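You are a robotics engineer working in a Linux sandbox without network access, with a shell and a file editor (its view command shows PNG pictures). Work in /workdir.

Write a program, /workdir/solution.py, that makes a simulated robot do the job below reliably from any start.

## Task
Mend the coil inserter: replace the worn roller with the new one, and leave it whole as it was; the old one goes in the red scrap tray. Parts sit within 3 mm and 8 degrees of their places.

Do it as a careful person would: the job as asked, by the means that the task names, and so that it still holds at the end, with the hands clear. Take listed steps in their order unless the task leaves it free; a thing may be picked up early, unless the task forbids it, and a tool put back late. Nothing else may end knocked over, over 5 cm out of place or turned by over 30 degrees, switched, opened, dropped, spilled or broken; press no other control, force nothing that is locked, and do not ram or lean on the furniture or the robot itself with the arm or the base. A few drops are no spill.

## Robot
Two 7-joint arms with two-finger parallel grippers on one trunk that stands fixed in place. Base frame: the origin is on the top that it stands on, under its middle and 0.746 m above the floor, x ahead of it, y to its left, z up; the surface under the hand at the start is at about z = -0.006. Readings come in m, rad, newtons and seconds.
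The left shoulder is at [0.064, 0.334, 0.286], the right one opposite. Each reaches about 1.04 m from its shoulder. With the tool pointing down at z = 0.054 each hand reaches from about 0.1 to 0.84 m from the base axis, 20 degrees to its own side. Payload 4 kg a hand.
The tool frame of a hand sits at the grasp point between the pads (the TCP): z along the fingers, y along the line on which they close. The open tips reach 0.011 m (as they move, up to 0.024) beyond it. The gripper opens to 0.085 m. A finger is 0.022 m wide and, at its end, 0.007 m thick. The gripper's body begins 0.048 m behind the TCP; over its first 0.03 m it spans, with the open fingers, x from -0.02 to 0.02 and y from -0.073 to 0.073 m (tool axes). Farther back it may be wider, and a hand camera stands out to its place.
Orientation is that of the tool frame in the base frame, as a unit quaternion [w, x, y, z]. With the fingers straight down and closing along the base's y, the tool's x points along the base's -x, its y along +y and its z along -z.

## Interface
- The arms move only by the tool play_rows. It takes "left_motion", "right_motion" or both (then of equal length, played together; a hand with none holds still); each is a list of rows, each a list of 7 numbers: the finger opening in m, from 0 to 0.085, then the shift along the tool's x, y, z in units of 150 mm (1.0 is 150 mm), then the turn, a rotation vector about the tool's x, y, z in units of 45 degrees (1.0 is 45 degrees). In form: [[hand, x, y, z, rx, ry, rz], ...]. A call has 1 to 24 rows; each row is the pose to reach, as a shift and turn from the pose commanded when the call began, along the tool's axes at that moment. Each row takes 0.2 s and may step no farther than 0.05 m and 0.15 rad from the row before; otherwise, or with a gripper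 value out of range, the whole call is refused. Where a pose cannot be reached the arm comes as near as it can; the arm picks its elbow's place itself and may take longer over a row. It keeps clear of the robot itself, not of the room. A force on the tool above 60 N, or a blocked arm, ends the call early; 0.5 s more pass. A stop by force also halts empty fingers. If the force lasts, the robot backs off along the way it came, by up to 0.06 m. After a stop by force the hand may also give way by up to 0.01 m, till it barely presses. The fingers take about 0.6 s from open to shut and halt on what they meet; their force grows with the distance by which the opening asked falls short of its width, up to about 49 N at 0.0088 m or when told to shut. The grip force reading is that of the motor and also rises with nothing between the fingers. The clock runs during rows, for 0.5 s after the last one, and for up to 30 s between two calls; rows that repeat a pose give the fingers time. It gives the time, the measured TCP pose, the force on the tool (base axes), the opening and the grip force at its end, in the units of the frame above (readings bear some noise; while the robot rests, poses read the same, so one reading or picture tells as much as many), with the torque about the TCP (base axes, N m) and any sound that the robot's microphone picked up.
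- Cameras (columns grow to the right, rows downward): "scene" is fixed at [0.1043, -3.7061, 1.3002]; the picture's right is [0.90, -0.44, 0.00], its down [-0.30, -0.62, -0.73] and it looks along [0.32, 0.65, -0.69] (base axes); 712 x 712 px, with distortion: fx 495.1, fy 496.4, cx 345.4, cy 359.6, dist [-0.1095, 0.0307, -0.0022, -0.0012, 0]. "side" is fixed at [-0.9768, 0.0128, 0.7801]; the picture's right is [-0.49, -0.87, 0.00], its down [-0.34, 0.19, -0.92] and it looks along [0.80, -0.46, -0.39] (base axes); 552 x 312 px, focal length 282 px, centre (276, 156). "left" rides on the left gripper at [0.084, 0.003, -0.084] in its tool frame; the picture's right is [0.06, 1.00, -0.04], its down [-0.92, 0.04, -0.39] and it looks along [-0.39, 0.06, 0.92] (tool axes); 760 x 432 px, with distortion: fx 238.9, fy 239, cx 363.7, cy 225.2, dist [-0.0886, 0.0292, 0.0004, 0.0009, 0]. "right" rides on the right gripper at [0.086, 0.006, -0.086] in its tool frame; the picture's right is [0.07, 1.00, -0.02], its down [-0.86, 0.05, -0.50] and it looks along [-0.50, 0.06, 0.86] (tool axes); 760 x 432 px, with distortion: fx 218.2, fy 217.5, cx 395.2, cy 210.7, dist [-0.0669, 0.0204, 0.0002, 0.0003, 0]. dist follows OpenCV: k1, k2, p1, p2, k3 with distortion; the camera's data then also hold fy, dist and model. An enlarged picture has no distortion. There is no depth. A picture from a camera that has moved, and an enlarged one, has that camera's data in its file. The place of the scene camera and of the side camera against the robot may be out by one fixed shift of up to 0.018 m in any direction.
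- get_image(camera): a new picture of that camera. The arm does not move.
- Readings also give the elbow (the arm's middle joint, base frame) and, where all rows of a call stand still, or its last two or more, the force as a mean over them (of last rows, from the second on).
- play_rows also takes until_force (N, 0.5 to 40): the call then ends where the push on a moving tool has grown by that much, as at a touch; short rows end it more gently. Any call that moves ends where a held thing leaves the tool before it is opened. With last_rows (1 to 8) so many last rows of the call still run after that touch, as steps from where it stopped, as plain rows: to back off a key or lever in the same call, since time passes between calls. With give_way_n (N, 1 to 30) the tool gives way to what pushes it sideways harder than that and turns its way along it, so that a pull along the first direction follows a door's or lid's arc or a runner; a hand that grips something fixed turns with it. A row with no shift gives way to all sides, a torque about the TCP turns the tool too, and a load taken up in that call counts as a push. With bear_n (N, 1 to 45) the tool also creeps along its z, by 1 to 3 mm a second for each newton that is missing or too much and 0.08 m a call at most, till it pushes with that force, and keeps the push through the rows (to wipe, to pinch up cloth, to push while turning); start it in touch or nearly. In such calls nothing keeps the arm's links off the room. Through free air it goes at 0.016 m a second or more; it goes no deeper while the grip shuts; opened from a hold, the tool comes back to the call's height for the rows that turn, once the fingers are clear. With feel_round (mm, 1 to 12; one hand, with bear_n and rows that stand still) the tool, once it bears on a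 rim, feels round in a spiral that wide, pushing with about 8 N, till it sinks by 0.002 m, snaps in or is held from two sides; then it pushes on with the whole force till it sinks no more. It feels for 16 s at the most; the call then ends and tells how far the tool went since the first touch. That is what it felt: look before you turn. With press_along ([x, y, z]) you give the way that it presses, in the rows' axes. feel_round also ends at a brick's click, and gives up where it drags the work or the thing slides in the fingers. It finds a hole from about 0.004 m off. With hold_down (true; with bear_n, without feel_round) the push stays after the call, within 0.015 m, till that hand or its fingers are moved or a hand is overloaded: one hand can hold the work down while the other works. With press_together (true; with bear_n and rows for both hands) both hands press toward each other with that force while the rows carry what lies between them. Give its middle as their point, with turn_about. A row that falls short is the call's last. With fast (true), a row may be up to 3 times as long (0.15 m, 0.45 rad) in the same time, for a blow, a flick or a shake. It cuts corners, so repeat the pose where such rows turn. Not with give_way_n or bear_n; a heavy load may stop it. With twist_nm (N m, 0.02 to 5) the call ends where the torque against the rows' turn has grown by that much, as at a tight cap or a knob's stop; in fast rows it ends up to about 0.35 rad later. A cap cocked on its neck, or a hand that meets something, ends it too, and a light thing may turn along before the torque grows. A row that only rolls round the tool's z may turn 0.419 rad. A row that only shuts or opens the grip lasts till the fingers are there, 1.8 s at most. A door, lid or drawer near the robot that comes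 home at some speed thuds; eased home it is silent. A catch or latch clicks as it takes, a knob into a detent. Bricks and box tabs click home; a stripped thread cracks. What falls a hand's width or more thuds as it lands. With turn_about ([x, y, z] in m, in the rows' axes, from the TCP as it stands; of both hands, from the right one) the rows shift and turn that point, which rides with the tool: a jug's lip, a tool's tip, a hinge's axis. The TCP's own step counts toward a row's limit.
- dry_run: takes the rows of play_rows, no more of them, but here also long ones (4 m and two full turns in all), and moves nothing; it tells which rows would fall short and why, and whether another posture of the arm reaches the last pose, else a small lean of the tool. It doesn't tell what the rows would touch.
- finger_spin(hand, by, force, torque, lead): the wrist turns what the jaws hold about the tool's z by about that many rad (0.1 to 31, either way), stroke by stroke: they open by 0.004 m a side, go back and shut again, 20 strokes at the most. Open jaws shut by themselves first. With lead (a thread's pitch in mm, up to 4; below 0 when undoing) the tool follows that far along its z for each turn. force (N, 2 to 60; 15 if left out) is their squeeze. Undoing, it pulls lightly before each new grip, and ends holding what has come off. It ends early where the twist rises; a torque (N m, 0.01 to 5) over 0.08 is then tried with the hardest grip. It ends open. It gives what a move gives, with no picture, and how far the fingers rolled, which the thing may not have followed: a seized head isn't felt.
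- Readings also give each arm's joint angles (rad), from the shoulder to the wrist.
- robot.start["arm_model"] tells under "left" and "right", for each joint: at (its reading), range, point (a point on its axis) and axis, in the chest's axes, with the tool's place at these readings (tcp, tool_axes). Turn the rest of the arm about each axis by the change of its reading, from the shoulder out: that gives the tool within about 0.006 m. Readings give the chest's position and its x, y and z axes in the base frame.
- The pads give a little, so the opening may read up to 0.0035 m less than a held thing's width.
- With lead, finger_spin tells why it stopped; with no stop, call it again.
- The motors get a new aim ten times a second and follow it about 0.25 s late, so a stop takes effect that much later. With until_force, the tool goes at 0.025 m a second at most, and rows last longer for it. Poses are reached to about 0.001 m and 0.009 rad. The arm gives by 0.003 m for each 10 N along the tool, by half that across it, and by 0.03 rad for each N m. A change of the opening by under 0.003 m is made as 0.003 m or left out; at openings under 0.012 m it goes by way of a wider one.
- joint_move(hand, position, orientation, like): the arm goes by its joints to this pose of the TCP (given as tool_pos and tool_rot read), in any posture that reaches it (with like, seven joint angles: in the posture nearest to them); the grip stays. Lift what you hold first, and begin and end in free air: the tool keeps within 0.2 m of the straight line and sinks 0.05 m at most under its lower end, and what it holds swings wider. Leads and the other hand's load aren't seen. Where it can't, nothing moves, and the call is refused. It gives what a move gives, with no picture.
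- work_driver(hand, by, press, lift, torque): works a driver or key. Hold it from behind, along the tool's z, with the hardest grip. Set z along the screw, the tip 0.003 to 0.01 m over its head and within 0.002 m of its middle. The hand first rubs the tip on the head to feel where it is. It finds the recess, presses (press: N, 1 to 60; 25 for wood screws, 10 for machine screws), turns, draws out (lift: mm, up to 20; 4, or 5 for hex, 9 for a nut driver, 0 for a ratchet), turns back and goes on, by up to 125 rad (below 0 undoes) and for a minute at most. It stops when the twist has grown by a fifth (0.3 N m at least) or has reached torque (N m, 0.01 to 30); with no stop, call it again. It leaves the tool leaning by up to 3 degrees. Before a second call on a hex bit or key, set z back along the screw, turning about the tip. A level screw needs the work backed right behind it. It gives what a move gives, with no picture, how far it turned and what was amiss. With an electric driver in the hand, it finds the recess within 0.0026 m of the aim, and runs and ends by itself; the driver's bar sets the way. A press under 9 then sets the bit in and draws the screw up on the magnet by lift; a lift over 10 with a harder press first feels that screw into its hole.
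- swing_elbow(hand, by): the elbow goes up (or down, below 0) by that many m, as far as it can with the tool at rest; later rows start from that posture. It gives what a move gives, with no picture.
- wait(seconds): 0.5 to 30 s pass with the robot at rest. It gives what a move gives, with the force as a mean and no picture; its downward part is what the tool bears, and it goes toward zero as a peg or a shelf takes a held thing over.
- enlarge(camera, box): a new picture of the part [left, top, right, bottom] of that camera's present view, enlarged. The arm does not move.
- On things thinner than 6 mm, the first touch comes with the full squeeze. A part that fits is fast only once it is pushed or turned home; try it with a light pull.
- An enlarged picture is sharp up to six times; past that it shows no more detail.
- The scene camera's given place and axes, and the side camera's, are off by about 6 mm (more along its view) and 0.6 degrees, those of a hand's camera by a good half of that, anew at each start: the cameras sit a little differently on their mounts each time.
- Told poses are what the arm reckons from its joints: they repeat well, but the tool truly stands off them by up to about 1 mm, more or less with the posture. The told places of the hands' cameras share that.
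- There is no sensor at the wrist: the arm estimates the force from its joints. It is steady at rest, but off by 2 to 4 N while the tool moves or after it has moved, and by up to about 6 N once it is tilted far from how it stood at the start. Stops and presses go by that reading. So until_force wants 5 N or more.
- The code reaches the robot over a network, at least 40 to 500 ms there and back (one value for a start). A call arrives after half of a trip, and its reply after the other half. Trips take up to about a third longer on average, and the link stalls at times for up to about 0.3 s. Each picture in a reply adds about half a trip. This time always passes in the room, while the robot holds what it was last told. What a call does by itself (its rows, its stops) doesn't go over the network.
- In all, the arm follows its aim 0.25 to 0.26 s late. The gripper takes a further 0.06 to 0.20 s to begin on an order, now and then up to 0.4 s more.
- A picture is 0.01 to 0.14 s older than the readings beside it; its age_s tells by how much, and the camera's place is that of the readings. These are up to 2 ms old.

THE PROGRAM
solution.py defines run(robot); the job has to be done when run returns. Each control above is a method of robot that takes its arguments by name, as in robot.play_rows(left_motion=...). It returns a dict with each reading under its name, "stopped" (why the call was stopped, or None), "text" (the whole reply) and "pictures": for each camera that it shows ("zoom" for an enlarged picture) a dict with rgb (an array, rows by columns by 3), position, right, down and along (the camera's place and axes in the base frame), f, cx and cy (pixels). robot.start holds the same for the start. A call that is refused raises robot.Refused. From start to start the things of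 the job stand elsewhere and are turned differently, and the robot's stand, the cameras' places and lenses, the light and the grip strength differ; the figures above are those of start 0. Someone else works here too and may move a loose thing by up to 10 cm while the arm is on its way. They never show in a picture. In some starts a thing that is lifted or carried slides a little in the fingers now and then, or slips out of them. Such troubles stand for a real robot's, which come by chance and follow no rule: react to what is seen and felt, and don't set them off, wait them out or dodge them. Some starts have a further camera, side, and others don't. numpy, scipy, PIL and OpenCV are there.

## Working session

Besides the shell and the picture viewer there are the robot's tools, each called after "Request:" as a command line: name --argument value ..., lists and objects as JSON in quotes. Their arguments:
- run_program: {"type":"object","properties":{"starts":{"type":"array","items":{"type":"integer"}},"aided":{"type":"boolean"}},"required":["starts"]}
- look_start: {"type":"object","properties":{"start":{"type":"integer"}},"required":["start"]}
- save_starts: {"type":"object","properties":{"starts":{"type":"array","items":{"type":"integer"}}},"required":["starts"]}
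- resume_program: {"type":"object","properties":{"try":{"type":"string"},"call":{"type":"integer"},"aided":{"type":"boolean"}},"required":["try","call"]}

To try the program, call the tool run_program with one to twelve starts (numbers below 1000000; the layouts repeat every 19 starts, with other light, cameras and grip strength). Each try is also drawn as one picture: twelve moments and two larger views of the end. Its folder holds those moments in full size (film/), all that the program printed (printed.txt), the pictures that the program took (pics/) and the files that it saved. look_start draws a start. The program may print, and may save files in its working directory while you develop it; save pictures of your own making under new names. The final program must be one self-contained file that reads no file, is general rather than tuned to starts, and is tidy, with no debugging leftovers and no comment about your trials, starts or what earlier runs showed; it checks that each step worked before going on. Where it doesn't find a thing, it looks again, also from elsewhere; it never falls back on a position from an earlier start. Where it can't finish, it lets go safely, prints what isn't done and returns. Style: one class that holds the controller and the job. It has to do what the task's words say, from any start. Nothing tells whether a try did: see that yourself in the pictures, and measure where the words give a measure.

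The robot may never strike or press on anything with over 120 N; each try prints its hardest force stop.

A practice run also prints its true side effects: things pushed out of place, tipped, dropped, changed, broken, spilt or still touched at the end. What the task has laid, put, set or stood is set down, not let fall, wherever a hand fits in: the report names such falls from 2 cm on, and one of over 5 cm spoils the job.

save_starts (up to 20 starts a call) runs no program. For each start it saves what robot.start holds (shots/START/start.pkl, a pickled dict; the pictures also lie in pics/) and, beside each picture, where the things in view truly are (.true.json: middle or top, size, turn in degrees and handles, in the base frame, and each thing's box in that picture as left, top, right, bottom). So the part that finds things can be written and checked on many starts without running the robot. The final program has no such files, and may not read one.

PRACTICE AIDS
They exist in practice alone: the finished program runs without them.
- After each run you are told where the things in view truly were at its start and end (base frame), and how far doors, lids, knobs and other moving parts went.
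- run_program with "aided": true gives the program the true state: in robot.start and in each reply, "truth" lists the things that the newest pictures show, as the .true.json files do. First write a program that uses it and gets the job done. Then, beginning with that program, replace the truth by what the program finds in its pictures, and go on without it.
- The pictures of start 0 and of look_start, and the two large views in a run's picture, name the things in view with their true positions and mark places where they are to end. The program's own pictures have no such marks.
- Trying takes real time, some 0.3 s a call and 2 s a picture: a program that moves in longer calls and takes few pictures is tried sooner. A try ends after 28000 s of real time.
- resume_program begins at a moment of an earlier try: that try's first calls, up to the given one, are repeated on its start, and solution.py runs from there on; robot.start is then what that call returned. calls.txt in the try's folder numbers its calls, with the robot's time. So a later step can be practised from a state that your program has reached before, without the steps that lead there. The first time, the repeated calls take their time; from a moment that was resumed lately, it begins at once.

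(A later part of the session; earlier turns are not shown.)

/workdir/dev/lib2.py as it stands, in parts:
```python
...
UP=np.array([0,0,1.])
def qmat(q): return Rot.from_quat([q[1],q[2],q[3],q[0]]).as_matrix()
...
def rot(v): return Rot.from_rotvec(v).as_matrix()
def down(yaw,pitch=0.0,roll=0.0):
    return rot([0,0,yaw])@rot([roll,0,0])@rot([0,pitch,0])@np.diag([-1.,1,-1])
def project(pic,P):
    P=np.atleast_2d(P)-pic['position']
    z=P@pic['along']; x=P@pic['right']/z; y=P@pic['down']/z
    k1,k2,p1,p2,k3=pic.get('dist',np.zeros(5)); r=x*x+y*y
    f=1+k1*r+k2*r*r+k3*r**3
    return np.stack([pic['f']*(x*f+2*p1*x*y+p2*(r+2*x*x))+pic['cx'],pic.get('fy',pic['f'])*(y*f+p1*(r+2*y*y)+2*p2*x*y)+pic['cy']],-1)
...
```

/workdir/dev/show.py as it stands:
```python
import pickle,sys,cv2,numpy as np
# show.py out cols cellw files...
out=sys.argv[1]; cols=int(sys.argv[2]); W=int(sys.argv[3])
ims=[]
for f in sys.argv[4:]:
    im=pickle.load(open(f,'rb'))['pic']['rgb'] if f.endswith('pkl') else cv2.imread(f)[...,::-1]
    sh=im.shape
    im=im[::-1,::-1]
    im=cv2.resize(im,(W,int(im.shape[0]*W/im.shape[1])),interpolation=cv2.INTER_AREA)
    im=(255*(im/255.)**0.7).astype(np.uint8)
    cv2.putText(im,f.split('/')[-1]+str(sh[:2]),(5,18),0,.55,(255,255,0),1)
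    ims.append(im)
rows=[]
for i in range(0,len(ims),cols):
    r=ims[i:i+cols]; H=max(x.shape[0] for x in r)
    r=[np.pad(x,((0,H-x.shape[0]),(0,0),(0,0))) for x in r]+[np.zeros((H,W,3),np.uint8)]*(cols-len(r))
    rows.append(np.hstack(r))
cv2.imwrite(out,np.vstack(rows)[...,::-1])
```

```bash
cd /workdir; R=runs/005_start1; grep -v "^right\|^chest\|^left_" $R/printed.txt | sed "s/the force on the tool changed by as much as was asked; the commanded pose now lies on the row's line, as far along as the tool got/TOUCH/g; s/ (right hand)//g; s/  */ /g" | cut -c1-170 | sed -n '8,20p;30,48p;55,100p'
```

```text
 r 36.1 [ 0.343 -0.0388 0.1631] err [0. 0.2 0.1] [ 0.2 -0. -0. ] F [-1.4, -0.9, 1.3] w 0.0544 j3 -0.183 
 r 39.5 [ 0.3429 -0.0392 0.1033] err [-0.1 -0.2 0.3] [ 0.2 -0. -0.2] F [-1.7, -0.6, 3.3] w 0.0544 j3 -0.138 
 r 41.4 [ 0.3429 -0.0391 0.1035] err [-0.1 -0.1 0.5] [ 0.2 -0. -0.2] F [-1.8, -0.4, 3.6] w 0.036 j3 -0.138 
 r 43.5 [ 0.3431 -0.0388 0.1228] err [ 0.1 0.2 -0.2] [ 0.2 -0. -0.2] F [-0.9, -0.4, -0.6] w 0.036 j3 -0.147 {'heard': 'pop'}
 r 44.7 [ 0.343 -0.0395 0.1536] err [ 0. -0.5 0.6] [ 0.2 -0.2 -0.2] F [-0.1, -0.5, -1.2] w 0.036 j3 -0.157 
 r 46.2 [ 0.2328 -0.0303 0.1529] err [-0.6 -0.4 -0.1] [ 0.2 -0.2 -0.2] F [0.3, -0.1, 1.6] w 0.036 j3 -0.206 
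 r 47.8 [ 0.2335 -0.0296 0.0424] err [ 0.1 0.3 -0.6] [ 0.2 -0. -0.2] F [-0.5, 0.6, 2.4] w 0.036 j3 -0.136 
 r 51.8 [ 0.233 -0.0298 0.0313] err [-0.4 0.1 0. ] [ 0.2 -0. -0.2] F [-1.0, 1.2, 2.1] w 0.036 j3 -0.124 {'stopped': "stopped in row 16: TOUCH", 'stopped in row 16': "TOUC
 r 53.1 [ 0.233 -0.0297 0.0312] err [-0.4 0.2 -0.1] [ 0.2 -0. -0.2] F [-1.0, 1.3, 1.8] w 0.0536 j3 -0.124 
 r 55.0 [ 0.2332 -0.03 0.1536] err [-0.2 -0.1 0.6] [ 0.2 -0. -0.2] F [-1.3, -0.5, -0.5] w 0.0536 j3 -0.232 
 [('new ', [0.319, 0.153, 0.013], 16.0, 0), ('bear', [0.233, -0.03, 0.009], -95.0, 0), ('bear', [0.329, -0.208, 0.081], -95.0, 0), ('worn', [0.336, -0.124, 0.061], -95.0,
 r 57.8 [ 0.3287 -0.2083 0.1633] err [-0.3 -0.3 0.3] [ 0.2 -0. -0.2] F [-1.8, 2.4, 1.1] w 0.0536 j3 -0.133 
 r 61.1 [ 0.3287 -0.208 0.1027] err [-0.3 0. -0.3] [ 0.2 -0. -0.2] F [-0.6, 0.4, 2.8] w 0.0536 j3 -0.119 
 r 78.7 [ 0.3362 -0.1238 0.1546] err [ 0.2 0.2 -0.4] [ 0.2 0.2 -0.2] F [-1.5, -0.6, -0.2] w 0.0536 j3 -0.37 
 r 79.8 [ 0.3357 -0.1238 0.1151] err [-0.3 0.2 0.1] [ 0.2 -0. -0.2] F [-1.6, 1.8, 2.3] w 0.0536 j3 -0.339 
 r 82.4 [ 0.3357 -0.1243 0.0747] err [-0.3 -0.3 -0.3] [ 0.2 -0. -0.2] F [-0.2, 1.7, 1.4] w 0.0536 j3 -0.288 
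 r 84.2 [ 0.3357 -0.1245 0.0747] err [-0.3 -0.5 -0.3] [ 0.2 -0. -0.2] F [-0.2, 2.0, 2.2] w 0.036 j3 -0.288 
 r 85.6 [ 0.3363 -0.1236 0.0772] err [ 0.3 0.4 -0.8] [ 0.2 -0.2 -0.2] F [-1.2, -0.7, -1.7] w 0.036 j3 -0.291 
 r 86.6 [ 0.336 -0.1237 0.0803] err [ 0. 0.3 -0.7] [ 0.2 -0.2 -0.2] F [-0.2, 0.0, -2.9] w 0.036 j3 -0.295 
 r 87.5 [ 0.3357 -0.1243 0.0839] err [-0.3 -0.3 -0.1] [ 0.2 -0. -0.2] F [0.0, -0.3, -2.6] w 0.036 j3 -0.302 
 r 89.5 [ 0.3361 -0.1239 0.1049] err [ 0.1 0.1 -0.1] [ 0.2 -0.2 -0.2] F [-1.4, 1.0, -2.5] w 0.036 j3 -0.33 
 r 91.1 [ 0.3358 -0.124 0.1553] err [-0.2 0. 0.3] [ 0.2 -0.2 -0.2] F [-1.1, 1.1, -2.7] w 0.036 j3 -0.379 
 [('new ', [0.319, 0.153, 0.013], 16.0, 0), ('bear', [0.233, -0.03, 0.009], -95.0, 0), ('bear', [0.223, -0.159, 0.009], -95.0, 0), ('worn', [0.336, -0.123, 0.141], -95.0,
0.051074759867789865
 r 94.3 [ 0.2839 -0.3458 0.1514] err [-0.9 0.3 0.4] [-0.1 0.1 0. ] F [-0.1, 0.6, -1.7] w 0.036 j3 -0.86 
 r 96.2 [ 0.2846 -0.3459 0.0607] err [-0.2 0.2 -0.3] [-0.1 0.1 -0.1] F [-0.5, -0.8, -0.4] w 0.036 j3 -0.569 
 r 99.8 [ 0.2851 -0.3457 0.0376] err [0.3 0.4 0. ] [-0.1 0.1 -0.2] F [-0.8, 0.6, -0.5] w 0.036 j3 -0.452 {'stopped': "stopped in row 14: TOUCH", 'stopped in row 14': "TOU
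 r 101.2 [ 0.2852 -0.3456 0.0376] err [0.4 0.5 0. ] [ 0. 0. -0.1] F [-0.5, -0.1, 2.8] w 0.054 j3 -0.452 
 r 103.3 [ 0.2837 -0.346 0.1606] err [-1.1 0.1 -0.4] [-0.1 0.1 -0.2] F [-0.4, 1.4, 1.7] w 0.0536 j3 -0.92 
 [('new ', [0.319, 0.153, 0.013], 16.0, 0), ('bear', [0.233, -0.03, 0.009], -95.0, 0), ('bear', [0.223, -0.159, 0.009], -95.0, 0), ('worn', [0.29, -0.327, 0.017], -27.0, 
 r 106.6 [ 0.336 -0.1236 0.1808] err [ 0. 0.4 -0.2] [-0.1 0.1 -0. ] F [-0.2, -1.0, 2.2] w 0.0536 j3 -0.169 
 r 110.2 [ 0.3363 -0.1242 0.1812] err [ 0.3 -0.2 0.2] [ 0. -0.3 0. ] F [-1.6, 0.3, 0.2] w 0.0536 j3 -0.337 
 r 137.2 [0.3183 0.1531 0.0268] err [-0.7 0.1 -0.2] [ 0.1 0.1 -0.1] F [0.0, -0.2, 1.6] w 0.036 j3 -0.12 
 r 139.0 [0.3188 0.1528 0.1564] err [-0.2 -0.2 -0.6] [-0. 0.2 -0.1] F [-0.1, 1.0, -0.8] w 0.036 j3 -0.138 
 [('new ', [0.319, 0.153, 0.143], 16.0, 0), ('bear', [0.233, -0.03, 0.009], -95.0, 0), ('bear', [0.223, -0.159, 0.009], -95.0, 0), ('worn', [0.29, -0.327, 0.017], -27.0, 
 r 142.6 [ 0.3357 -0.1243 0.155 ] err [0. 0.2 0.3] [-0.3 0. 0.1] F [-0.2, 2.8, -3.1] w 0.036 j3 -0.48 
 r 143.9 [ 0.3353 -0.1247 0.1021] err [-0.4 -0.2 -0.6] [-0.1 -0.1 -0. ] F [-1.8, -0.1, -1.0] w 0.036 j3 -0.419 
 [('new ', [0.335, -0.124, 0.088], 86.0, 0), ('bear', [0.233, -0.03, 0.009], -95.0, 0), ('bear', [0.223, -0.159, 0.009], -95.0, 0), ('worn', [0.29, -0.327, 0.017], -27.0,
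 r 145.7 [ 0.3357 -0.1246 0.0957] err [ 0. -0.1 -0. ] [-0.2 0. -0. ] F [-0.1, 1.6, -1.4] w 0.036 j3 -0.41 
 r 146.6 [ 0.3361 -0.1245 0.0924] err [ 0.4 0. -0.3] [-0. -0.2 0.1] F [-0.2, 0.8, -1.5] w 0.036 j3 -0.405 
 r 147.6 [ 0.3356 -0.1252 0.0892] err [-0.1 -0.7 -0.5] [-0.2 0. -0. ] F [-0.1, 0.4, -1.8] w 0.036 j3 -0.398 
 r 148.6 [ 0.3357 -0.125 0.0864] err [ 0. -0.5 -0.3] [-0.2 0. -0. ] F [0.0, -0.4, -0.3] w 0.036 j3 -0.394 
 r 149.5 [ 0.3358 -0.1251 0.0836] err [ 0.1 -0.6 -0.1] [-0.2 0. -0. ] F [-1.2, -0.7, -0.4] w 0.036 j3 -0.389 
 r 150.5 [ 0.3359 -0.1252 0.0807] err [ 0.2 -0.7 -0. ] [-0.2 0. -0. ] F [0.5, 0.4, -1.4] w 0.036 j3 -0.384 
 r 151.5 [ 0.3359 -0.1247 0.0775] err [ 0.2 -0.2 -0.2] [-0.2 0. 0.1] F [-0.5, 1.3, -0.5] w 0.036 j3 -0.377 
 r 152.4 [ 0.3354 -0.1246 0.0749] err [-0.3 -0.1 0.2] [-0.1 -0.1 0.1] F [-0.2, -0.4, -0.5] w 0.036 j3 -0.372 
 r 153.4 [ 0.3359 -0.1244 0.0744] err [0.2 0.1 2.7] [-0.1 -0.1 -0. ] F [-1.1, -2.5, 6.4] w 0.036 j3 -0.372 
 r 154.3 [ 0.336 -0.1241 0.0745] err [0.3 0.4 5.8] [-0. -0.2 0.1] F [-2.7, -2.2, 16.4] w 0.036 j3 -0.37 
 r 155.3 [ 0.3359 -0.1242 0.0746] err [ 0.2 0.3 -0.1] [ 0. 0. -0.] F [-0.1, -0.6, 0.7] w 0.0356 j3 -0.372 
 [('new ', [0.336, -0.124, 0.061], 85.0, 0), ('bear', [0.233, -0.03, 0.009], -95.0, 0), ('bear', [0.223, -0.159, 0.009], -95.0, 0), ('worn', [0.29, -0.327, 0.017], -27.0,
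 r 156.9 [ 0.3361 -0.124 0.0747] err [0.4 0.5 0. ] [-0. -0.2 -0. ] F [0.1, 0.6, 2.8] w 0.0536 j3 -0.372 
 r 158.2 [ 0.3352 -0.1247 0.1548] err [-0.5 -0.2 0.1] [-0. -0.2 -0. ] F [0.6, 1.1, 0.3] w 0.0536 j3 -0.487 
 r 160.2 [ 0.2331 -0.0298 0.1514] err [-0.3 0.1 0.1] [-0.1 -0.1 -0. ] F [1.4, -1.7, 0.9] w 0.0536 j3 -0.518 
 r 161.7 [ 0.2333 -0.0303 0.0606] err [-0.1 -0.4 -0.7] [-0.2 0. -0. ] F [0.4, -0.2, 3.6] w 0.0536 j3 -0.379 
 r 163.9 [ 0.2332 -0.03 0.0307] err [-0.2 -0.1 -0.6] [0. 0. 0.1] F [-0.5, 0.7, 1.9] w 0.0536 j3 -0.309 
 r 165.2 [ 0.2333 -0.03 0.0308] err [-0.1 -0.1 -0.5] [-0. -0.2 0.1] F [-0.4, 0.7, 2.2] w 0.036 j3 -0.307 
 r 167.8 [ 0.2332 -0.03 0.1506] err [-0.2 -0.1 -0.7] [-0.1 -0.1 -0. ] F [-1.3, 1.3, 0.6] w 0.036 j3 -0.524 
 r 170.1 [ 0.3422 -0.0392 0.1532] err [-0.7 -0.1 -0.3] [-0. -0.2 -0. ] F [-1.3, -0.9, 0.0] w 0.036 j3 -0.483 
 r 171.4 [ 0.3424 -0.0388 0.1212] err [-0.5 0.3 -0.3] [-0.1 -0.1 0.1] F [-0.8, 0.2, 3.2] w 0.036 j3 -0.454 
 [('new ', [0.335, -0.124, 0.061], 85.0, 11), ('bear', [0.342, -0.039, 0.099], -95.0, 0), ('bear', [0.223, -0.159, 0.009], -95.0, 0), ('worn', [0.29, -0.327, 0.017], -27.
 r 174.7 [ 0.3423 -0.0393 0.1044] err [-0.6 -0.2 0. ] [-0.2 0. -0. ] F [-0.9, 1.0, 3.6] w 0.036 j3 -0.436 {'stopped': "stopped in row 11: TOUCH", 'stopped in row 11': "TO
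 r 177.1 [ 0.3428 -0.0394 0.1031] err [-0.1 -0.3 -1.3] [ 0. 0.2 -0. ] F [-5.6, -3.8, 31.0] w 0.036 j3 -0.438 {'heard': 'snap'}
1.58, 1.869]
heard: snap
 r 178.3 [ 0.3428 -0.0394 0.1031] err [-0.1 -0.3 -1.3] [0. 0.2 0.1] F [-5.6, -3.8, 31.1] w 0.036 j3 -0.438 
 r 179.8 [ 0.3428 -0.0395 0.103 ] err [ 0. -0.1 -0.1] [0. 0. 0.] F [-1.4, 2.0, 3.1] w 0.0548 j3 -0.44 
 r 181.2 [ 0.3428 -0.0384 0.1425] err [ -0.1 0.7 -11. ] [ 0.2 -0. -0. ] F [-0.6, 1.4, -0.3] w 0.0548 j3 -0.478 
 [('new ', [0.335, -0.124, 0.061], 85.0, 11), ('bear', [0.343, -0.039, 0.081], -95.0, 0), ('bear', [0.223, -0.159, 0.009], -95.0, 0), ('worn', [0.29, -0.327, 0.017], -27.
 r 184.1 [ 0.2228 -0.1581 0.139 ] err [ 0.1 1. -11.9] [0.1 0.1 0.1] F [1.3, 0.9, 1.4] w 0.0548 j3 -0.567 
 r 186.4 [ 0.2226 -0.158 0.0491] err [ -0.1 1.1 -11.8] [-0. -0.3 0.1] F [-1.9, 1.9, 2.5] w 0.0548 j3 -0.234 
 r 190.9 [ 0.2225 -0.1589 0.0192] err [ -0.2 0.2 -11.7] [ 0.1 -0.2 -0. ] F [-0.5, 0.2, 2.8] w 0.0548 j3 -0.873 
 r 192.7 [ 0.2227 -0.1589 0.0194] err [ 0. 0.2 -11.5] [ 0.1 -0.2 -0. ] F [-0.5, 0.3, 2.9] w 0.0356 j3 -0.873 
 r 194.5 [ 0.2226 -0.1592 0.1388] err [ -0.1 -0.1 -12.1] [-0. -0.3 -0. ] F [-0.6, 0.4, 1.2] w 0.0356 j3 -1.461 
 r 196.2 [ 0.3289 -0.2081 0.1416] err [ -0.4 0.1 -11.5] [-0.2 -0.3 -0. ] F [-1.9, 0.9, 0.0] w 0.0356 j3 -1.424 
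 r 197.6 [ 0.3289 -0.2082 0.1096] err [ -0.4 0. -11.5] [-0. -0.3 -0. ] F [0.0, -0.1, 1.5] w 0.0356 j3 -1.314 
 [('new ', [0.335, -0.124, 0.061], 85.0, 11), ('bear', [0.343, -0.039, 0.081], -95.0, 0), ('bear', [0.328, -0.208, 0.099], -95.0, 0), ('worn', [0.29, -0.327, 0.017], -27.
 r 200.2 [ 0.329 -0.2072 0.1019] err [-0.3 1. 0. ] [-0. -0.3 -0. ] F [-1.1, 1.0, 2.8] w 0.0356 j3 -1.285 {'stopped': "stopped in row 7: TOUCH", 'stopped in row 7': "TOUCH
 r 202.5 [ 0.3288 -0.2071 0.1014] err [-0.5 1.1 -0.5] [-0.4 -1.3 -0. ] F [-6.3, 0.7, 30.7] w 0.0356 j3 -1.276 
```

```bash
cd /workdir; R=runs/005_start1; python3 dev/show.py pics/v1.png 2 760 $R/{full2m,empty2m,empty0a,empty2a,newover,newoverz}.pkl; python3 -c "
import pickle
d=pickle.load(open('$R/full2m.pkl','rb')); print({k:v for k,v in d['pic'].items() if k!='rgb'}, d['keys'])
d=pickle.load(open('$R/full2.pkl','rb')); print({k:v for k,v in d['pic'].items() if k!='rgb'}, d['keys'])
"
```

```text
{'position': array([ 0.4168, -0.1363,  0.2663]), 'right': array([-0.1082, -0.994 ,  0.0155]), 'down': array([-0.8795,  0.1029,  0.4647]), 'along': array([-0.4635,  0.0367, -0.8853]), 'f': 405.5, 'cx': 395.5, 'cy': 262.0, 'age_s': 0.039} ['stopped', 'text', '1.55 times; it has an f, cx and cy of its own', 'truth', 'pictures']
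{'position': array([ 0.4167, -0.1364,  0.2663]), 'right': array([-0.1091, -0.9939,  0.0155]), 'down': array([-0.8794,  0.1037,  0.4648]), 'along': array([-0.4636,  0.0371, -0.8852]), 'f': 261.5, 'cx': 383.1, 'cy': 210.6, 'fy': 261.6, 'dist': array([-0.1096,  0.0471, -0.0007,  0.0008,  0.    ]), 'model': 'radial', 'age_s': 0.039} ['stopped', 'text', 'taken', 'truth', 'pictures']
```

View /workdir/pics/v1.png

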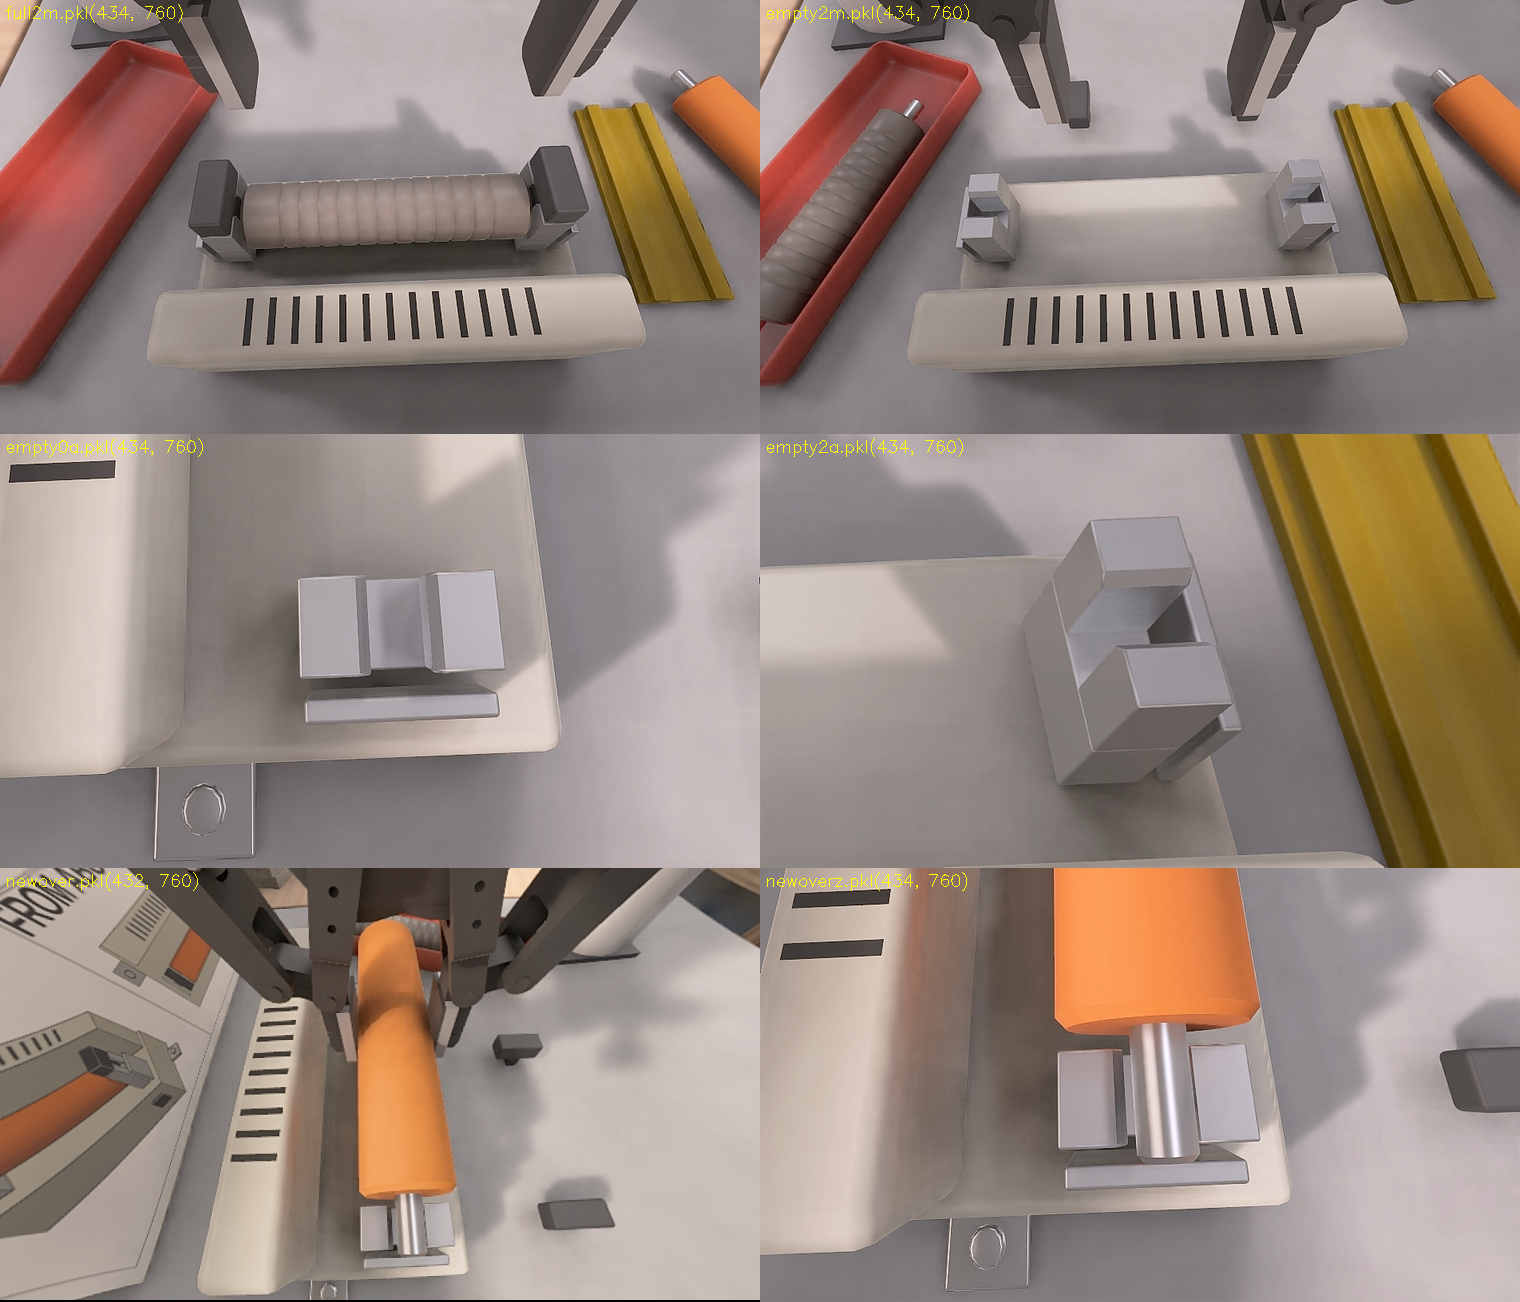

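```bash
cd /workdir; cat > dev/ba.py <<'E'
import sys,pickle,glob,numpy as np,cv2
sys.path.insert(0,'dev')
from lib2 import *
from scipy.optimize import least_squares
def rays(pic,px):
    K=np.array([[pic['f'],0,pic['cx']],[0,pic.get('fy',pic['f']),pic['cy']],[0,0,1]])
    n=cv2.undistortPointsIter(np.asarray(px,float).reshape(-1,1,2),K,np.array(pic.get('dist',np.zeros(5)),float),None,None,(3,50,1e-9)).reshape(-1,2)
    return np.c_[n,np.ones(len(n))]
def CR(pic): return np.stack([pic['right'],pic['down'],pic['along']],1)
def corrected(pic,d):
    R=CR(pic); q=dict(pic); q['position']=pic['position']+R@d[:3]; R=R@rot(d[3:6])
    q['right'],q['down'],q['along']=R.T; return q
def ortho(pic,o,ex,ey,res,w,h):
    X,Y=np.meshgrid((np.arange(w)-w/2)*res,(np.arange(h)-h/2)*res)
    P=o+X.reshape(-1,1)*ex+Y.reshape(-1,1)*ey
    m=project(pic,P).reshape(h,w,2).astype(np.float32)
    return cv2.remap(pic['rgb'],m[...,0],m[...,1],cv2.INTER_LINEAR)
if __name__=='__main__':
    R='runs/005_start1'
    a=np.radians(-94.7); u=np.array([np.cos(a),np.sin(a),0]); v=np.cross(UP,u); c=np.array([.336,-.1237,.061])
    obs=[]
    for tag in('full','empty','done'):
      for i in range(5):
       for z in ('m',''):
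        pic=pickle.load(open(f'{R}/{tag}{i}{z}.pkl','rb'))['pic']
        g=cv2.cvtColor(pic['rgb'],cv2.COLOR_RGB2GRAY).astype(np.float32)
        bg=cv2.morphologyEx(g,cv2.MORPH_CLOSE,np.ones((15,15)))
        dk=1-g/bg
        n,lab,st,ce=cv2.connectedComponentsWithStats((dk>0.4).astype(np.uint8))
        r=rays(pic,ce)@CR(pic).T; P=pic['position']+r*((0.09-pic['position'][2])/r[:,2])[:,None]-c
        k=np.where((abs(P@v-.062)<.009)&(abs(P@u)<.08)&(st[:,4]>12)&(st[:,4]<2000))[0]
        k=k[np.argsort((P@u)[k])]
        if len(k)==13:
            cs=[]
            for j in k:
                m=cv2.dilate((lab==j).astype(np.uint8),np.ones((3,3)))*np.clip(dk-.05,0,1); M=cv2.moments(m); cs.append([M['m10']/M['m00'],M['m01']/M['m00']])
            obs.append((pic,np.array(cs),f'{tag}{i}{z}'))
        else: print(tag,i,z,len(k),np.round((P@v)[k],3))
    def res(x):
        uu=np.array([np.cos(x[9]),np.sin(x[9]),0])
        P=x[6:9]+np.arange(-6,7)[:,None]*x[10]*uu
        return np.r_[np.concatenate([(project(corrected(p,x[:6]),P)+x[11:13]-o).ravel() for p,o,_ in obs]),x[:3]/.004*.5]
    s=least_squares(res,np.r_[np.zeros(6),c+.06*v+.03*UP,a,.009,0,0],x_scale='jac')
    x=s.x; print(x[:3]*1e3,np.degrees(x[3:6]),(x[6:9]-c)@np.stack([u,v,UP],1)*1e3,np.degrees(x[9]),x[10]*1e3,x[11:])
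    r=s.fun[:-3].reshape(len(obs),13,2)
    for (p,o,n),e in zip(obs,r): print(n,e.mean(0),e.std(0))
    np.save('dev/delta1.npy',x)
E
python3 dev/ba.py
```

```text
full 0 m 16 [0.068 0.054 0.054 0.068 0.054 0.054 0.055 0.055 0.055 0.055 0.055 0.055 0.055 0.055 0.068 0.055]
full 0  14 [0.054 0.054 0.054 0.054 0.054 0.054 0.054 0.054 0.055 0.055 0.054 0.054 0.054 0.069]
empty 0 m 14 [0.068 0.054 0.055 0.055 0.054 0.055 0.055 0.055 0.055 0.055 0.055 0.055 0.056 0.066]
empty 0  12 [0.054 0.054 0.055 0.055 0.055 0.054 0.054 0.054 0.055 0.055 0.055 0.063]
empty 1 m 12 [0.056 0.056 0.056 0.056 0.056 0.056 0.056 0.057 0.057 0.057 0.057 0.057]
empty 1  12 [0.055 0.055 0.056 0.056 0.056 0.056 0.055 0.056 0.056 0.056 0.056 0.057]
empty 3 m 12 [0.071 0.06  0.062 0.063 0.063 0.063 0.062 0.062 0.063 0.063 0.063 0.063]
empty 3  11 [0.059 0.063 0.063 0.062 0.063 0.063 0.063 0.063 0.063 0.063 0.063]
empty 4 m 12 [0.062 0.062 0.062 0.062 0.062 0.065 0.063 0.063 0.063 0.063 0.063 0.063]
empty 4  12 [0.062 0.062 0.062 0.062 0.063 0.07  0.063 0.063 0.063 0.063 0.063 0.063]
done 0 m 15 [0.055 0.055 0.055 0.055 0.055 0.055 0.055 0.055 0.055 0.055 0.056 0.055 0.058 0.066 0.059]
done 0  11 [0.054 0.054 0.055 0.055 0.055 0.055 0.054 0.055 0.055 0.055 0.06 ]
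done 1 m 11 [0.057 0.057 0.057 0.057 0.057 0.056 0.058 0.058 0.058 0.058 0.058]
done 1  11 [0.056 0.056 0.056 0.057 0.057 0.054 0.057 0.057 0.057 0.057 0.057]
done 3 m 12 [0.069 0.055 0.062 0.063 0.062 0.063 0.063 0.063 0.063 0.063 0.063 0.063]
done 3  12 [0.056 0.069 0.063 0.063 0.063 0.063 0.063 0.063 0.063 0.063 0.063 0.063]
done 4  12 [0.062 0.063 0.063 0.063 0.063 0.067 0.063 0.063 0.063 0.063 0.063 0.063]
[ -0.9403 -10.6164  11.192 ] [ 0.3056  1.2592 -1.7097] [-1.359  60.6638  7.1562] -92.20735946305557 10.200246626505475 [-1.0707 -0.6479]
full1m [ 0.4709 -0.325 ] [0.1804 0.1853]
full1 [ 0.1862 -0.2531] [0.1293 0.0884]
full2m [ 0.1045 -0.1048] [0.0776 0.1503]
full2 [ 0.024  -0.0935] [0.0463 0.1911]
full3m [-0.0843 -0.4822] [0.1283 0.0316]
full3 [-0.1411 -0.2334] [0.2354 0.0281]
full4m [-0.0559  0.5172] [0.055  0.0478]
full4 [-0.0909  0.3069] [0.097  0.0618]
empty2m [-0.1892  0.249 ] [0.093  0.1397]
empty2 [-0.0344  0.3201] [0.0431 0.1101]
done2m [0.0858 0.1771] [0.2483 0.0825]
done2 [0.0871 0.2021] [0.1465 0.1696]
done4m [-0.3627 -0.2803] [0.749  0.6633]
```

```bash
cd /workdir; cat > dev/ba2.py <<'E'
from ba import *
import itertools
def calibrate(files,verbose=True):
    sift=cv2.SIFT_create(1500,contrastThreshold=0.02); V=[]
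    for f in files:
        pic=pickle.load(open(f,'rb'))['pic']
        k,d=sift.detectAndCompute(cv2.cvtColor(pic['rgb'],cv2.COLOR_RGB2GRAY),None)
        if len(k)>10: V.append((pic,rays(pic,np.array([p.pt for p in k])-0.25),d))
    bf=cv2.BFMatcher(); M=[]
    for (i,A),(j,B) in itertools.combinations(enumerate(V),2):
        if np.linalg.norm(A[0]['position']-B[0]['position'])<0.04: continue
        for m,n in bf.knnMatch(A[2],B[2],k=2):
            if m.distance<.65*n.distance: M.append((i,j,*A[1][m.queryIdx],*B[1][m.trainIdx]))
    M=np.array(M); I=M[:,0].astype(int); J=M[:,1].astype(int)
    Rs=np.array([CR(v[0]) for v in V]); Ps=np.array([v[0]['position'] for v in V])
    def res(x,k,full=False):
        R=Rs@rot(x[3:6]); P=Ps+Rs@x[:3]
        a=np.einsum('nij,nj->ni',R[I[k]],M[k,2:5]); b=np.einsum('nij,nj->ni',R[J[k]],M[k,5:8])
        a/=np.linalg.norm(a,axis=1)[:,None]; b/=np.linalg.norm(b,axis=1)[:,None]
        t=P[J[k]]-P[I[k]]
        e=np.einsum('ni,ni->n',np.cross(a,b),t)
        return 260*e/np.sqrt((np.cross(t,a)**2).sum(1)+(np.cross(t,b)**2).sum(1))
    x=np.zeros(6); allk=np.arange(len(M))
    moved=np.linalg.norm(M[:,2:4]-M[:,5:7],axis=1)>.03
    for th in(15,4,1.5,1):
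        k=np.where((abs(res(x,allk))<th)&moved)[0]
        s=least_squares(lambda x:res(x,k),x,loss='cauchy',f_scale=th/4,x_scale=[1e-3]*3+[5e-3]*3); x=s.x
        if verbose: print(len(M),len(k),x[:3]*1e3,np.degrees(x[3:]),np.median(abs(s.fun)))
    return x
if __name__=='__main__':
    R='runs/005_start1'
    fs=[f for f in sorted(glob.glob(R+'/*.pkl')) if f[-5] not in 'abz']
    x=calibrate(fs); np.save('dev/delta1.npy',x)
    print(calibrate(fs[::2],False)*1e3,calibrate(fs[1::2],False)*1e3)
E
python3 dev/ba2.py
```

```text
20337 8158 [-0.208  -7.1552  8.99  ] [0.0768 0.776  0.3102] 0.6241094724932805
20337 6082 [ 1.4096 -4.8273  2.9206] [-0.0033  0.5418  0.4045] 0.33683022225761805
20337 5313 [ 2.1313 -2.6858 -1.6634] [-0.0322  0.4623  0.363 ] 0.27284074053337115
20337 4970 [ 2.2845 -1.9255 -3.1696] [-0.0343  0.4521  0.338 ] 0.25115229081736856
[ 2.5893 -7.082   7.4325  0.1285  5.6578 10.3511] [  1.0761 -18.0427  27.274    0.4584  10.118    0.8079]
```

```bash
cd /workdir; cat > dev/truth.py <<'E'
import json,glob,numpy as np
def truth(s):
    T={}
    for f in glob.glob(f'/workdir/shots/{s%19}/pics/*.true.json')+glob.glob(f'/workdir/shots/{s%19+19}/pics/*.true.json'):
        for t in json.load(open(f))['things']:
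            L=T.setdefault(t['name'],[]); c=t.get('centre',t.get('top'))
            if not any(np.linalg.norm(np.subtract(c,x.get('centre',x.get('top'))))<.01 for x in L): L.append(t)
    return T
if __name__=='__main__':
    rows=[]
    for s in range(19):
        T=truth(s); w=T['worn roller'][0]; c=T['bearing clip']; z=T['red scrap tray'][0]['foot_top_z'][0]; k=w['size'][0]/.18
        rows.append(np.array([w['size'][1],*c[0]['size'],np.linalg.norm(np.subtract(c[0]['centre'],c[1]['centre'])),w['centre'][2]-z,c[0]['foot_top_z'][1]-z,c[0]['foot_top_z'][0]-z,c[0]['centre'][2]-w['centre'][2]])/k*1e3)
    print(np.mean(rows,0).round(2),np.std(rows,0).round(2))
E
python3 dev/truth.py
cat > dev/o1.py <<'E'
from ba import *
R='runs/005_start1'
a=np.radians(-94.7); u=np.array([np.cos(a),np.sin(a),0]); v=np.cross(UP,u); c=np.array([.336,-.1237,.061])
d=np.load('dev/delta1.npy')
pic=pickle.load(open(R+'/full0.pkl','rb'))['pic']; Rt=down(a); print('tool frame',Rt.T@CR(pic)@d[:3]*1e3)
dt=Rt.T@CR(pic)@d[:3]; dt[2]=0; d[:3]=CR(pic).T@Rt@dt; np.save('dev/delta1.npy',d)
ims=[]
for n in('full0m','full2m','full3m'):
    pic=corrected(pickle.load(open(f'{R}/{n}.pkl','rb'))['pic'],d)
    im=ortho(pic,c+[0,0,.034]+v*.03,u,-v,.00025,1000,440)
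    for x in range(20,1000,40): cv2.line(im,(x,0),(x,440),(0,255,0) if x==500 else (0,160,255),1)
    for y in range(20,440,40): cv2.line(im,(0,y),(1000,y),(0,255,0) if y==340 else (0,160,255),1)
    ims.append(im)
cv2.imwrite('pics/v1.png',np.vstack(ims)[...,::-1])
E
python3 dev/o1.py
```

```text
[ 34.01  15.12  34.01  26.48 161.04  62.39  94.64  68.28  19.05] [0.3  0.17 0.3  0.27 0.44 0.32 0.36 0.33 0.22]
tool frame [ 3.1051  2.3423 -1.9606]
```

View /workdir/pics/v1.png

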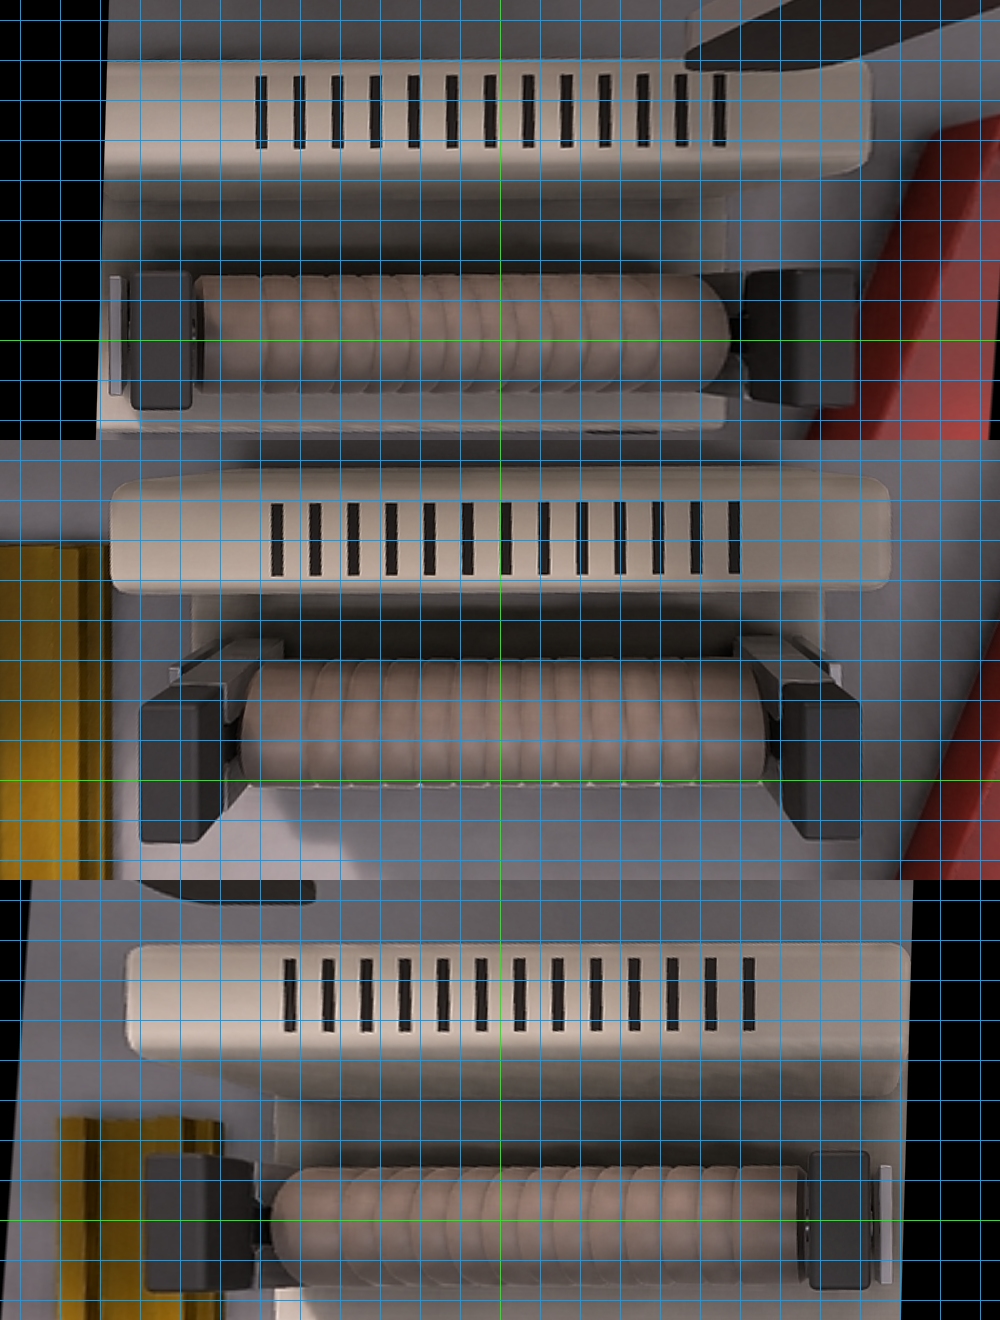

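```bash
cd /workdir; cat > dev/geo.py <<'E'
from ba import *
import itertools
from scipy.ndimage import map_coordinates
SIGNS=np.array(list(itertools.product((-1,1),repeat=3)))
def box(size,centre,radius=0.0):
    half=np.array(size)/2-radius
    if not radius: return SIGNS*half+centre
    d=np.array([k for k in itertools.product(range(5),repeat=3) if sum(k)==4],float); d/=np.linalg.norm(d,axis=1)[:,None]
    return (SIGNS[:,None]*(half+radius*d)).reshape(-1,3)+centre
def turned(profile,n=32):
    a=np.arange(n)*2*np.pi/n
    return np.concatenate([np.c_[np.full(n,x),r*np.cos(a),r*np.sin(a)] for x,r in profile])
def flat(pic,P):
    q=(P-pic['position'])@CR(pic); return (q[:,:2]/np.maximum(q[:,2:],1e-3)*pic['f']).astype(np.float32)
def outline(pic,solids,covers=(),spacing=4):
    hulls=[]
    for S in list(solids)+list(covers):
        q=flat(pic,S); k=cv2.convexHull(q,returnPoints=False).ravel(); e=np.roll(q[k],-1,0)-q[k]; L=np.linalg.norm(e,axis=1)+1e-9
        hulls.append((k,q[k],np.c_[e[:,1],-e[:,0]]/L[:,None],L))
    out=[]; off=0
    for n,S in enumerate(solids):
        k,q,nr,L=hulls[n]; cum=np.r_[0,np.cumsum(L)]; at=np.arange(spacing/2,cum[-1],spacing)
        e=np.searchsorted(cum,at)-1; t=(at-cum[e])/L[e]; i,j=k[e],np.roll(k,-1)[e]
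        p=flat(pic,S[i]+t[:,None]*(S[j]-S[i])); keep=np.ones(len(p),bool)
        for m,(_,q2,n2,_) in enumerate(hulls):
            if m!=n: keep&=(p@n2.T-(q2*n2).sum(1)).max(1)>2
        out.append(np.c_[i+off,j+off,t][keep]); off+=len(S)
    o=np.concatenate(out); return o[:,0].astype(int),o[:,1].astype(int),o[:,2:]
def tip(w): return .0108-.043+np.sqrt(.057**2-(w/2-.005)**2)
def gripper(w):
    z=tip(w); o=[box((.08,.08,.02),(0,0,-.08))]
    for s in(1,-1):
        o.append(box((.024,.013,.04),(0,s*(w/2+.006),z-.019)))
        o.append(np.r_[box((.036,.028,.012),(0,s*(w/2+.014),z-.044)),box((.04,.07,.01),(0,s*.04,-.075))])
    return o
def load(f):
    d=pickle.load(open(f,'rb')); h=d['hand']; l=d['last']; p=d['pic']
    p['tcp']=np.array(l[h+'_tool_pos']); p['R']=qmat(l[h+'_tool_rot']); p['w']=l[h+'_gripper_width']; p['name']=f.split('/')[-1]
    im=cv2.GaussianBlur(p['rgb'].astype(np.float32),(0,0),.8); p['gray']=im.mean(2); p['im']=im
    return p
def icp(items,x0,scale,ranges,prior=None):
    # items: (pic, model(x)->solids in believed frame, covers(x), mode)
    x=np.array(x0,float)
    for R in ranges:
        data=[]
        for pic,model,cov,mode in items:
            S=model(x); i,j,t=outline(pic,S,cov(x) if cov else ()); V=np.concatenate(S)
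            p=project(pic,V[i]+t*(V[j]-V[i])); e=project(pic,V[i]+(t+.01)*(V[j]-V[i]))-p; n=np.c_[e[:,1],-e[:,0]]; n/=np.linalg.norm(n,axis=1)[:,None]
            o=np.arange(-R-1,R+1.01,.25); q=p[:,None]+o[None,:,None]*n[:,None]
            pr=np.stack([map_coordinates(pic['im'][...,c],[q[...,1],q[...,0]],order=1,mode='nearest') for c in range(3)],-1)
            g=pr[:,8:]-pr[:,:-8]; o=o[4:-4]
            g=g.mean(2) if mode=='dark' else (g[...,2]-g[...,0] if mode=='red' else np.linalg.norm(g,axis=2))
            k=(g*np.exp(-(o/R)**2/2)).argmax(1); gm=g[np.arange(len(k)),k]
            w=np.clip(g-.6*gm[:,None],0,None)*(abs(o-o[k][:,None])<2); off=(w*o).sum(1)/(w.sum(1)+1e-9)
            ok=(gm>8)&(p>3).all(1)&(p<[756,428]).all(1)&(k>0)&(k<len(o)-1)
            data.append((pic,model,i[ok],j[ok],t[ok],(p+off[:,None]*n)[ok],n[ok]))
        def res(y):
            x=y*scale; r=[]
            for pic,model,i,j,t,p,n in data:
                V=np.concatenate(model(x)); r.append(((project(pic,V[i]+t*(V[j]-V[i]))-p)*n).sum(1))
            return np.concatenate(r+[(x-x0)/scale*(.05 if prior is None else prior)])
        s=least_squares(res,x/scale,loss='cauchy',f_scale=max(R/4,.5),max_nfev=15,diff_step=None); x=s.x*scale
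        print(R,len(s.fun),np.median(abs(s.fun)).round(3))
    return x
def draw(items,x,name,cols=2):
    ims={}
    for pic,model,cov,mode in items:
        im=ims.setdefault(pic['name'],pic['rgb'].copy()); S=model(x); i,j,t=outline(pic,S,cov(x) if cov else ()); V=np.concatenate(S)
        for p in project(pic,V[i]+t*(V[j]-V[i])):
            if 0<=p[0]<759 and 0<=p[1]<431: im[int(round(p[1])),int(round(p[0]))]=(0,255,0)
    L=[i[:432] for i in ims.values()]; L+=[L[0]*0]*(-len(L)%cols)
    cv2.imwrite(name,np.vstack([np.hstack(L[k:k+cols]) for k in range(0,len(L),cols)])[...,::-1])
def seen(pic,d,solids):
    R=CR(pic); Q=R@rot(d[3:6]); o=pic['position']+R@d[:3]; M=Q@R.T
    return [(S-o)@M+pic['position'] for S in solids]
E
cat > dev/g1.py <<'E'
from geo import *
R='runs/005_start1'; s=.1696/.161
names='dx dy dz rx ry rz cx cy yaw vv vz pitch vl vw vu cu cv ch cr'.split()
d=np.load('dev/delta1.npy'); p=load(R+'/full0.pkl'); d[:3]+=CR(p).T@[0,0,.006]
x0=np.r_[d,.336,-.1237,np.radians(-94.7),.0565,.0322,.0093,.0176,.0028,0,.015,.034,.017,.002]
sc=np.r_[[1e-3]*3,[.01]*3,1e-3,1e-3,.01,[1e-3]*10]
def place(x,S): 
    Q=rot([0,0,x[8]]); return [s*P@Q.T+[x[6],x[7],.061] for P in S]
def vents(x): return place(x,[box((x[13],x[12],0),(x[14]+k*x[11],x[9],x[10]))[::2] for k in range(-6,7)])
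def clips(x): return place(x,[box(x[15:18],(k*.0805,0,.0323-x[17]/2),x[18]) for k in(-1,1)])
items=[]
for i in range(5):
    for z in 'mab':
        p=load(f'{R}/full{i}{z}.pkl')
        cov=lambda x,p=p: seen(p,x,[S@p['R'].T+p['tcp'] for S in gripper(p['w'])])
        items.append((p,lambda x,p=p: seen(p,x,clips(x)),cov,'dark'))
        if z=='m': items.append((p,lambda x,p=p: seen(p,x,vents(x)),cov,'dark'))
x=icp(items,x0,sc,[8,5,3,2])
print({n:round(v,2) for n,v in zip(names,(x*1e3).tolist())})
np.save('dev/delta1b.npy',x[:6])
draw([i for i in items if i[0]['name'][:6] in('full0m','full0b','full2m','full2a')],x,'pics/v1.png')
E
time python3 dev/g1.py
```

```text
8 2688 0.403
5 2974 0.367
3 2848 0.273
2 2704 0.203
{'dx': -29.34, 'dy': 2.42, 'dz': -2.74, 'rx': 10.32, 'ry': 183.29, 'rz': -326.19, 'cx': 336.06, 'cy': -123.75, 'yaw': -1272.79, 'vv': 56.36, 'vz': 27.57, 'pitch': 9.47, 'vl': 18.05, 'vw': 2.89, 'vu': 1.33, 'cu': 15.2, 'cv': 34.06, 'ch': 21.82, 'cr': 1.96}
real	0m4.119s
user	0m7.138s
sys	0m0.112s
```

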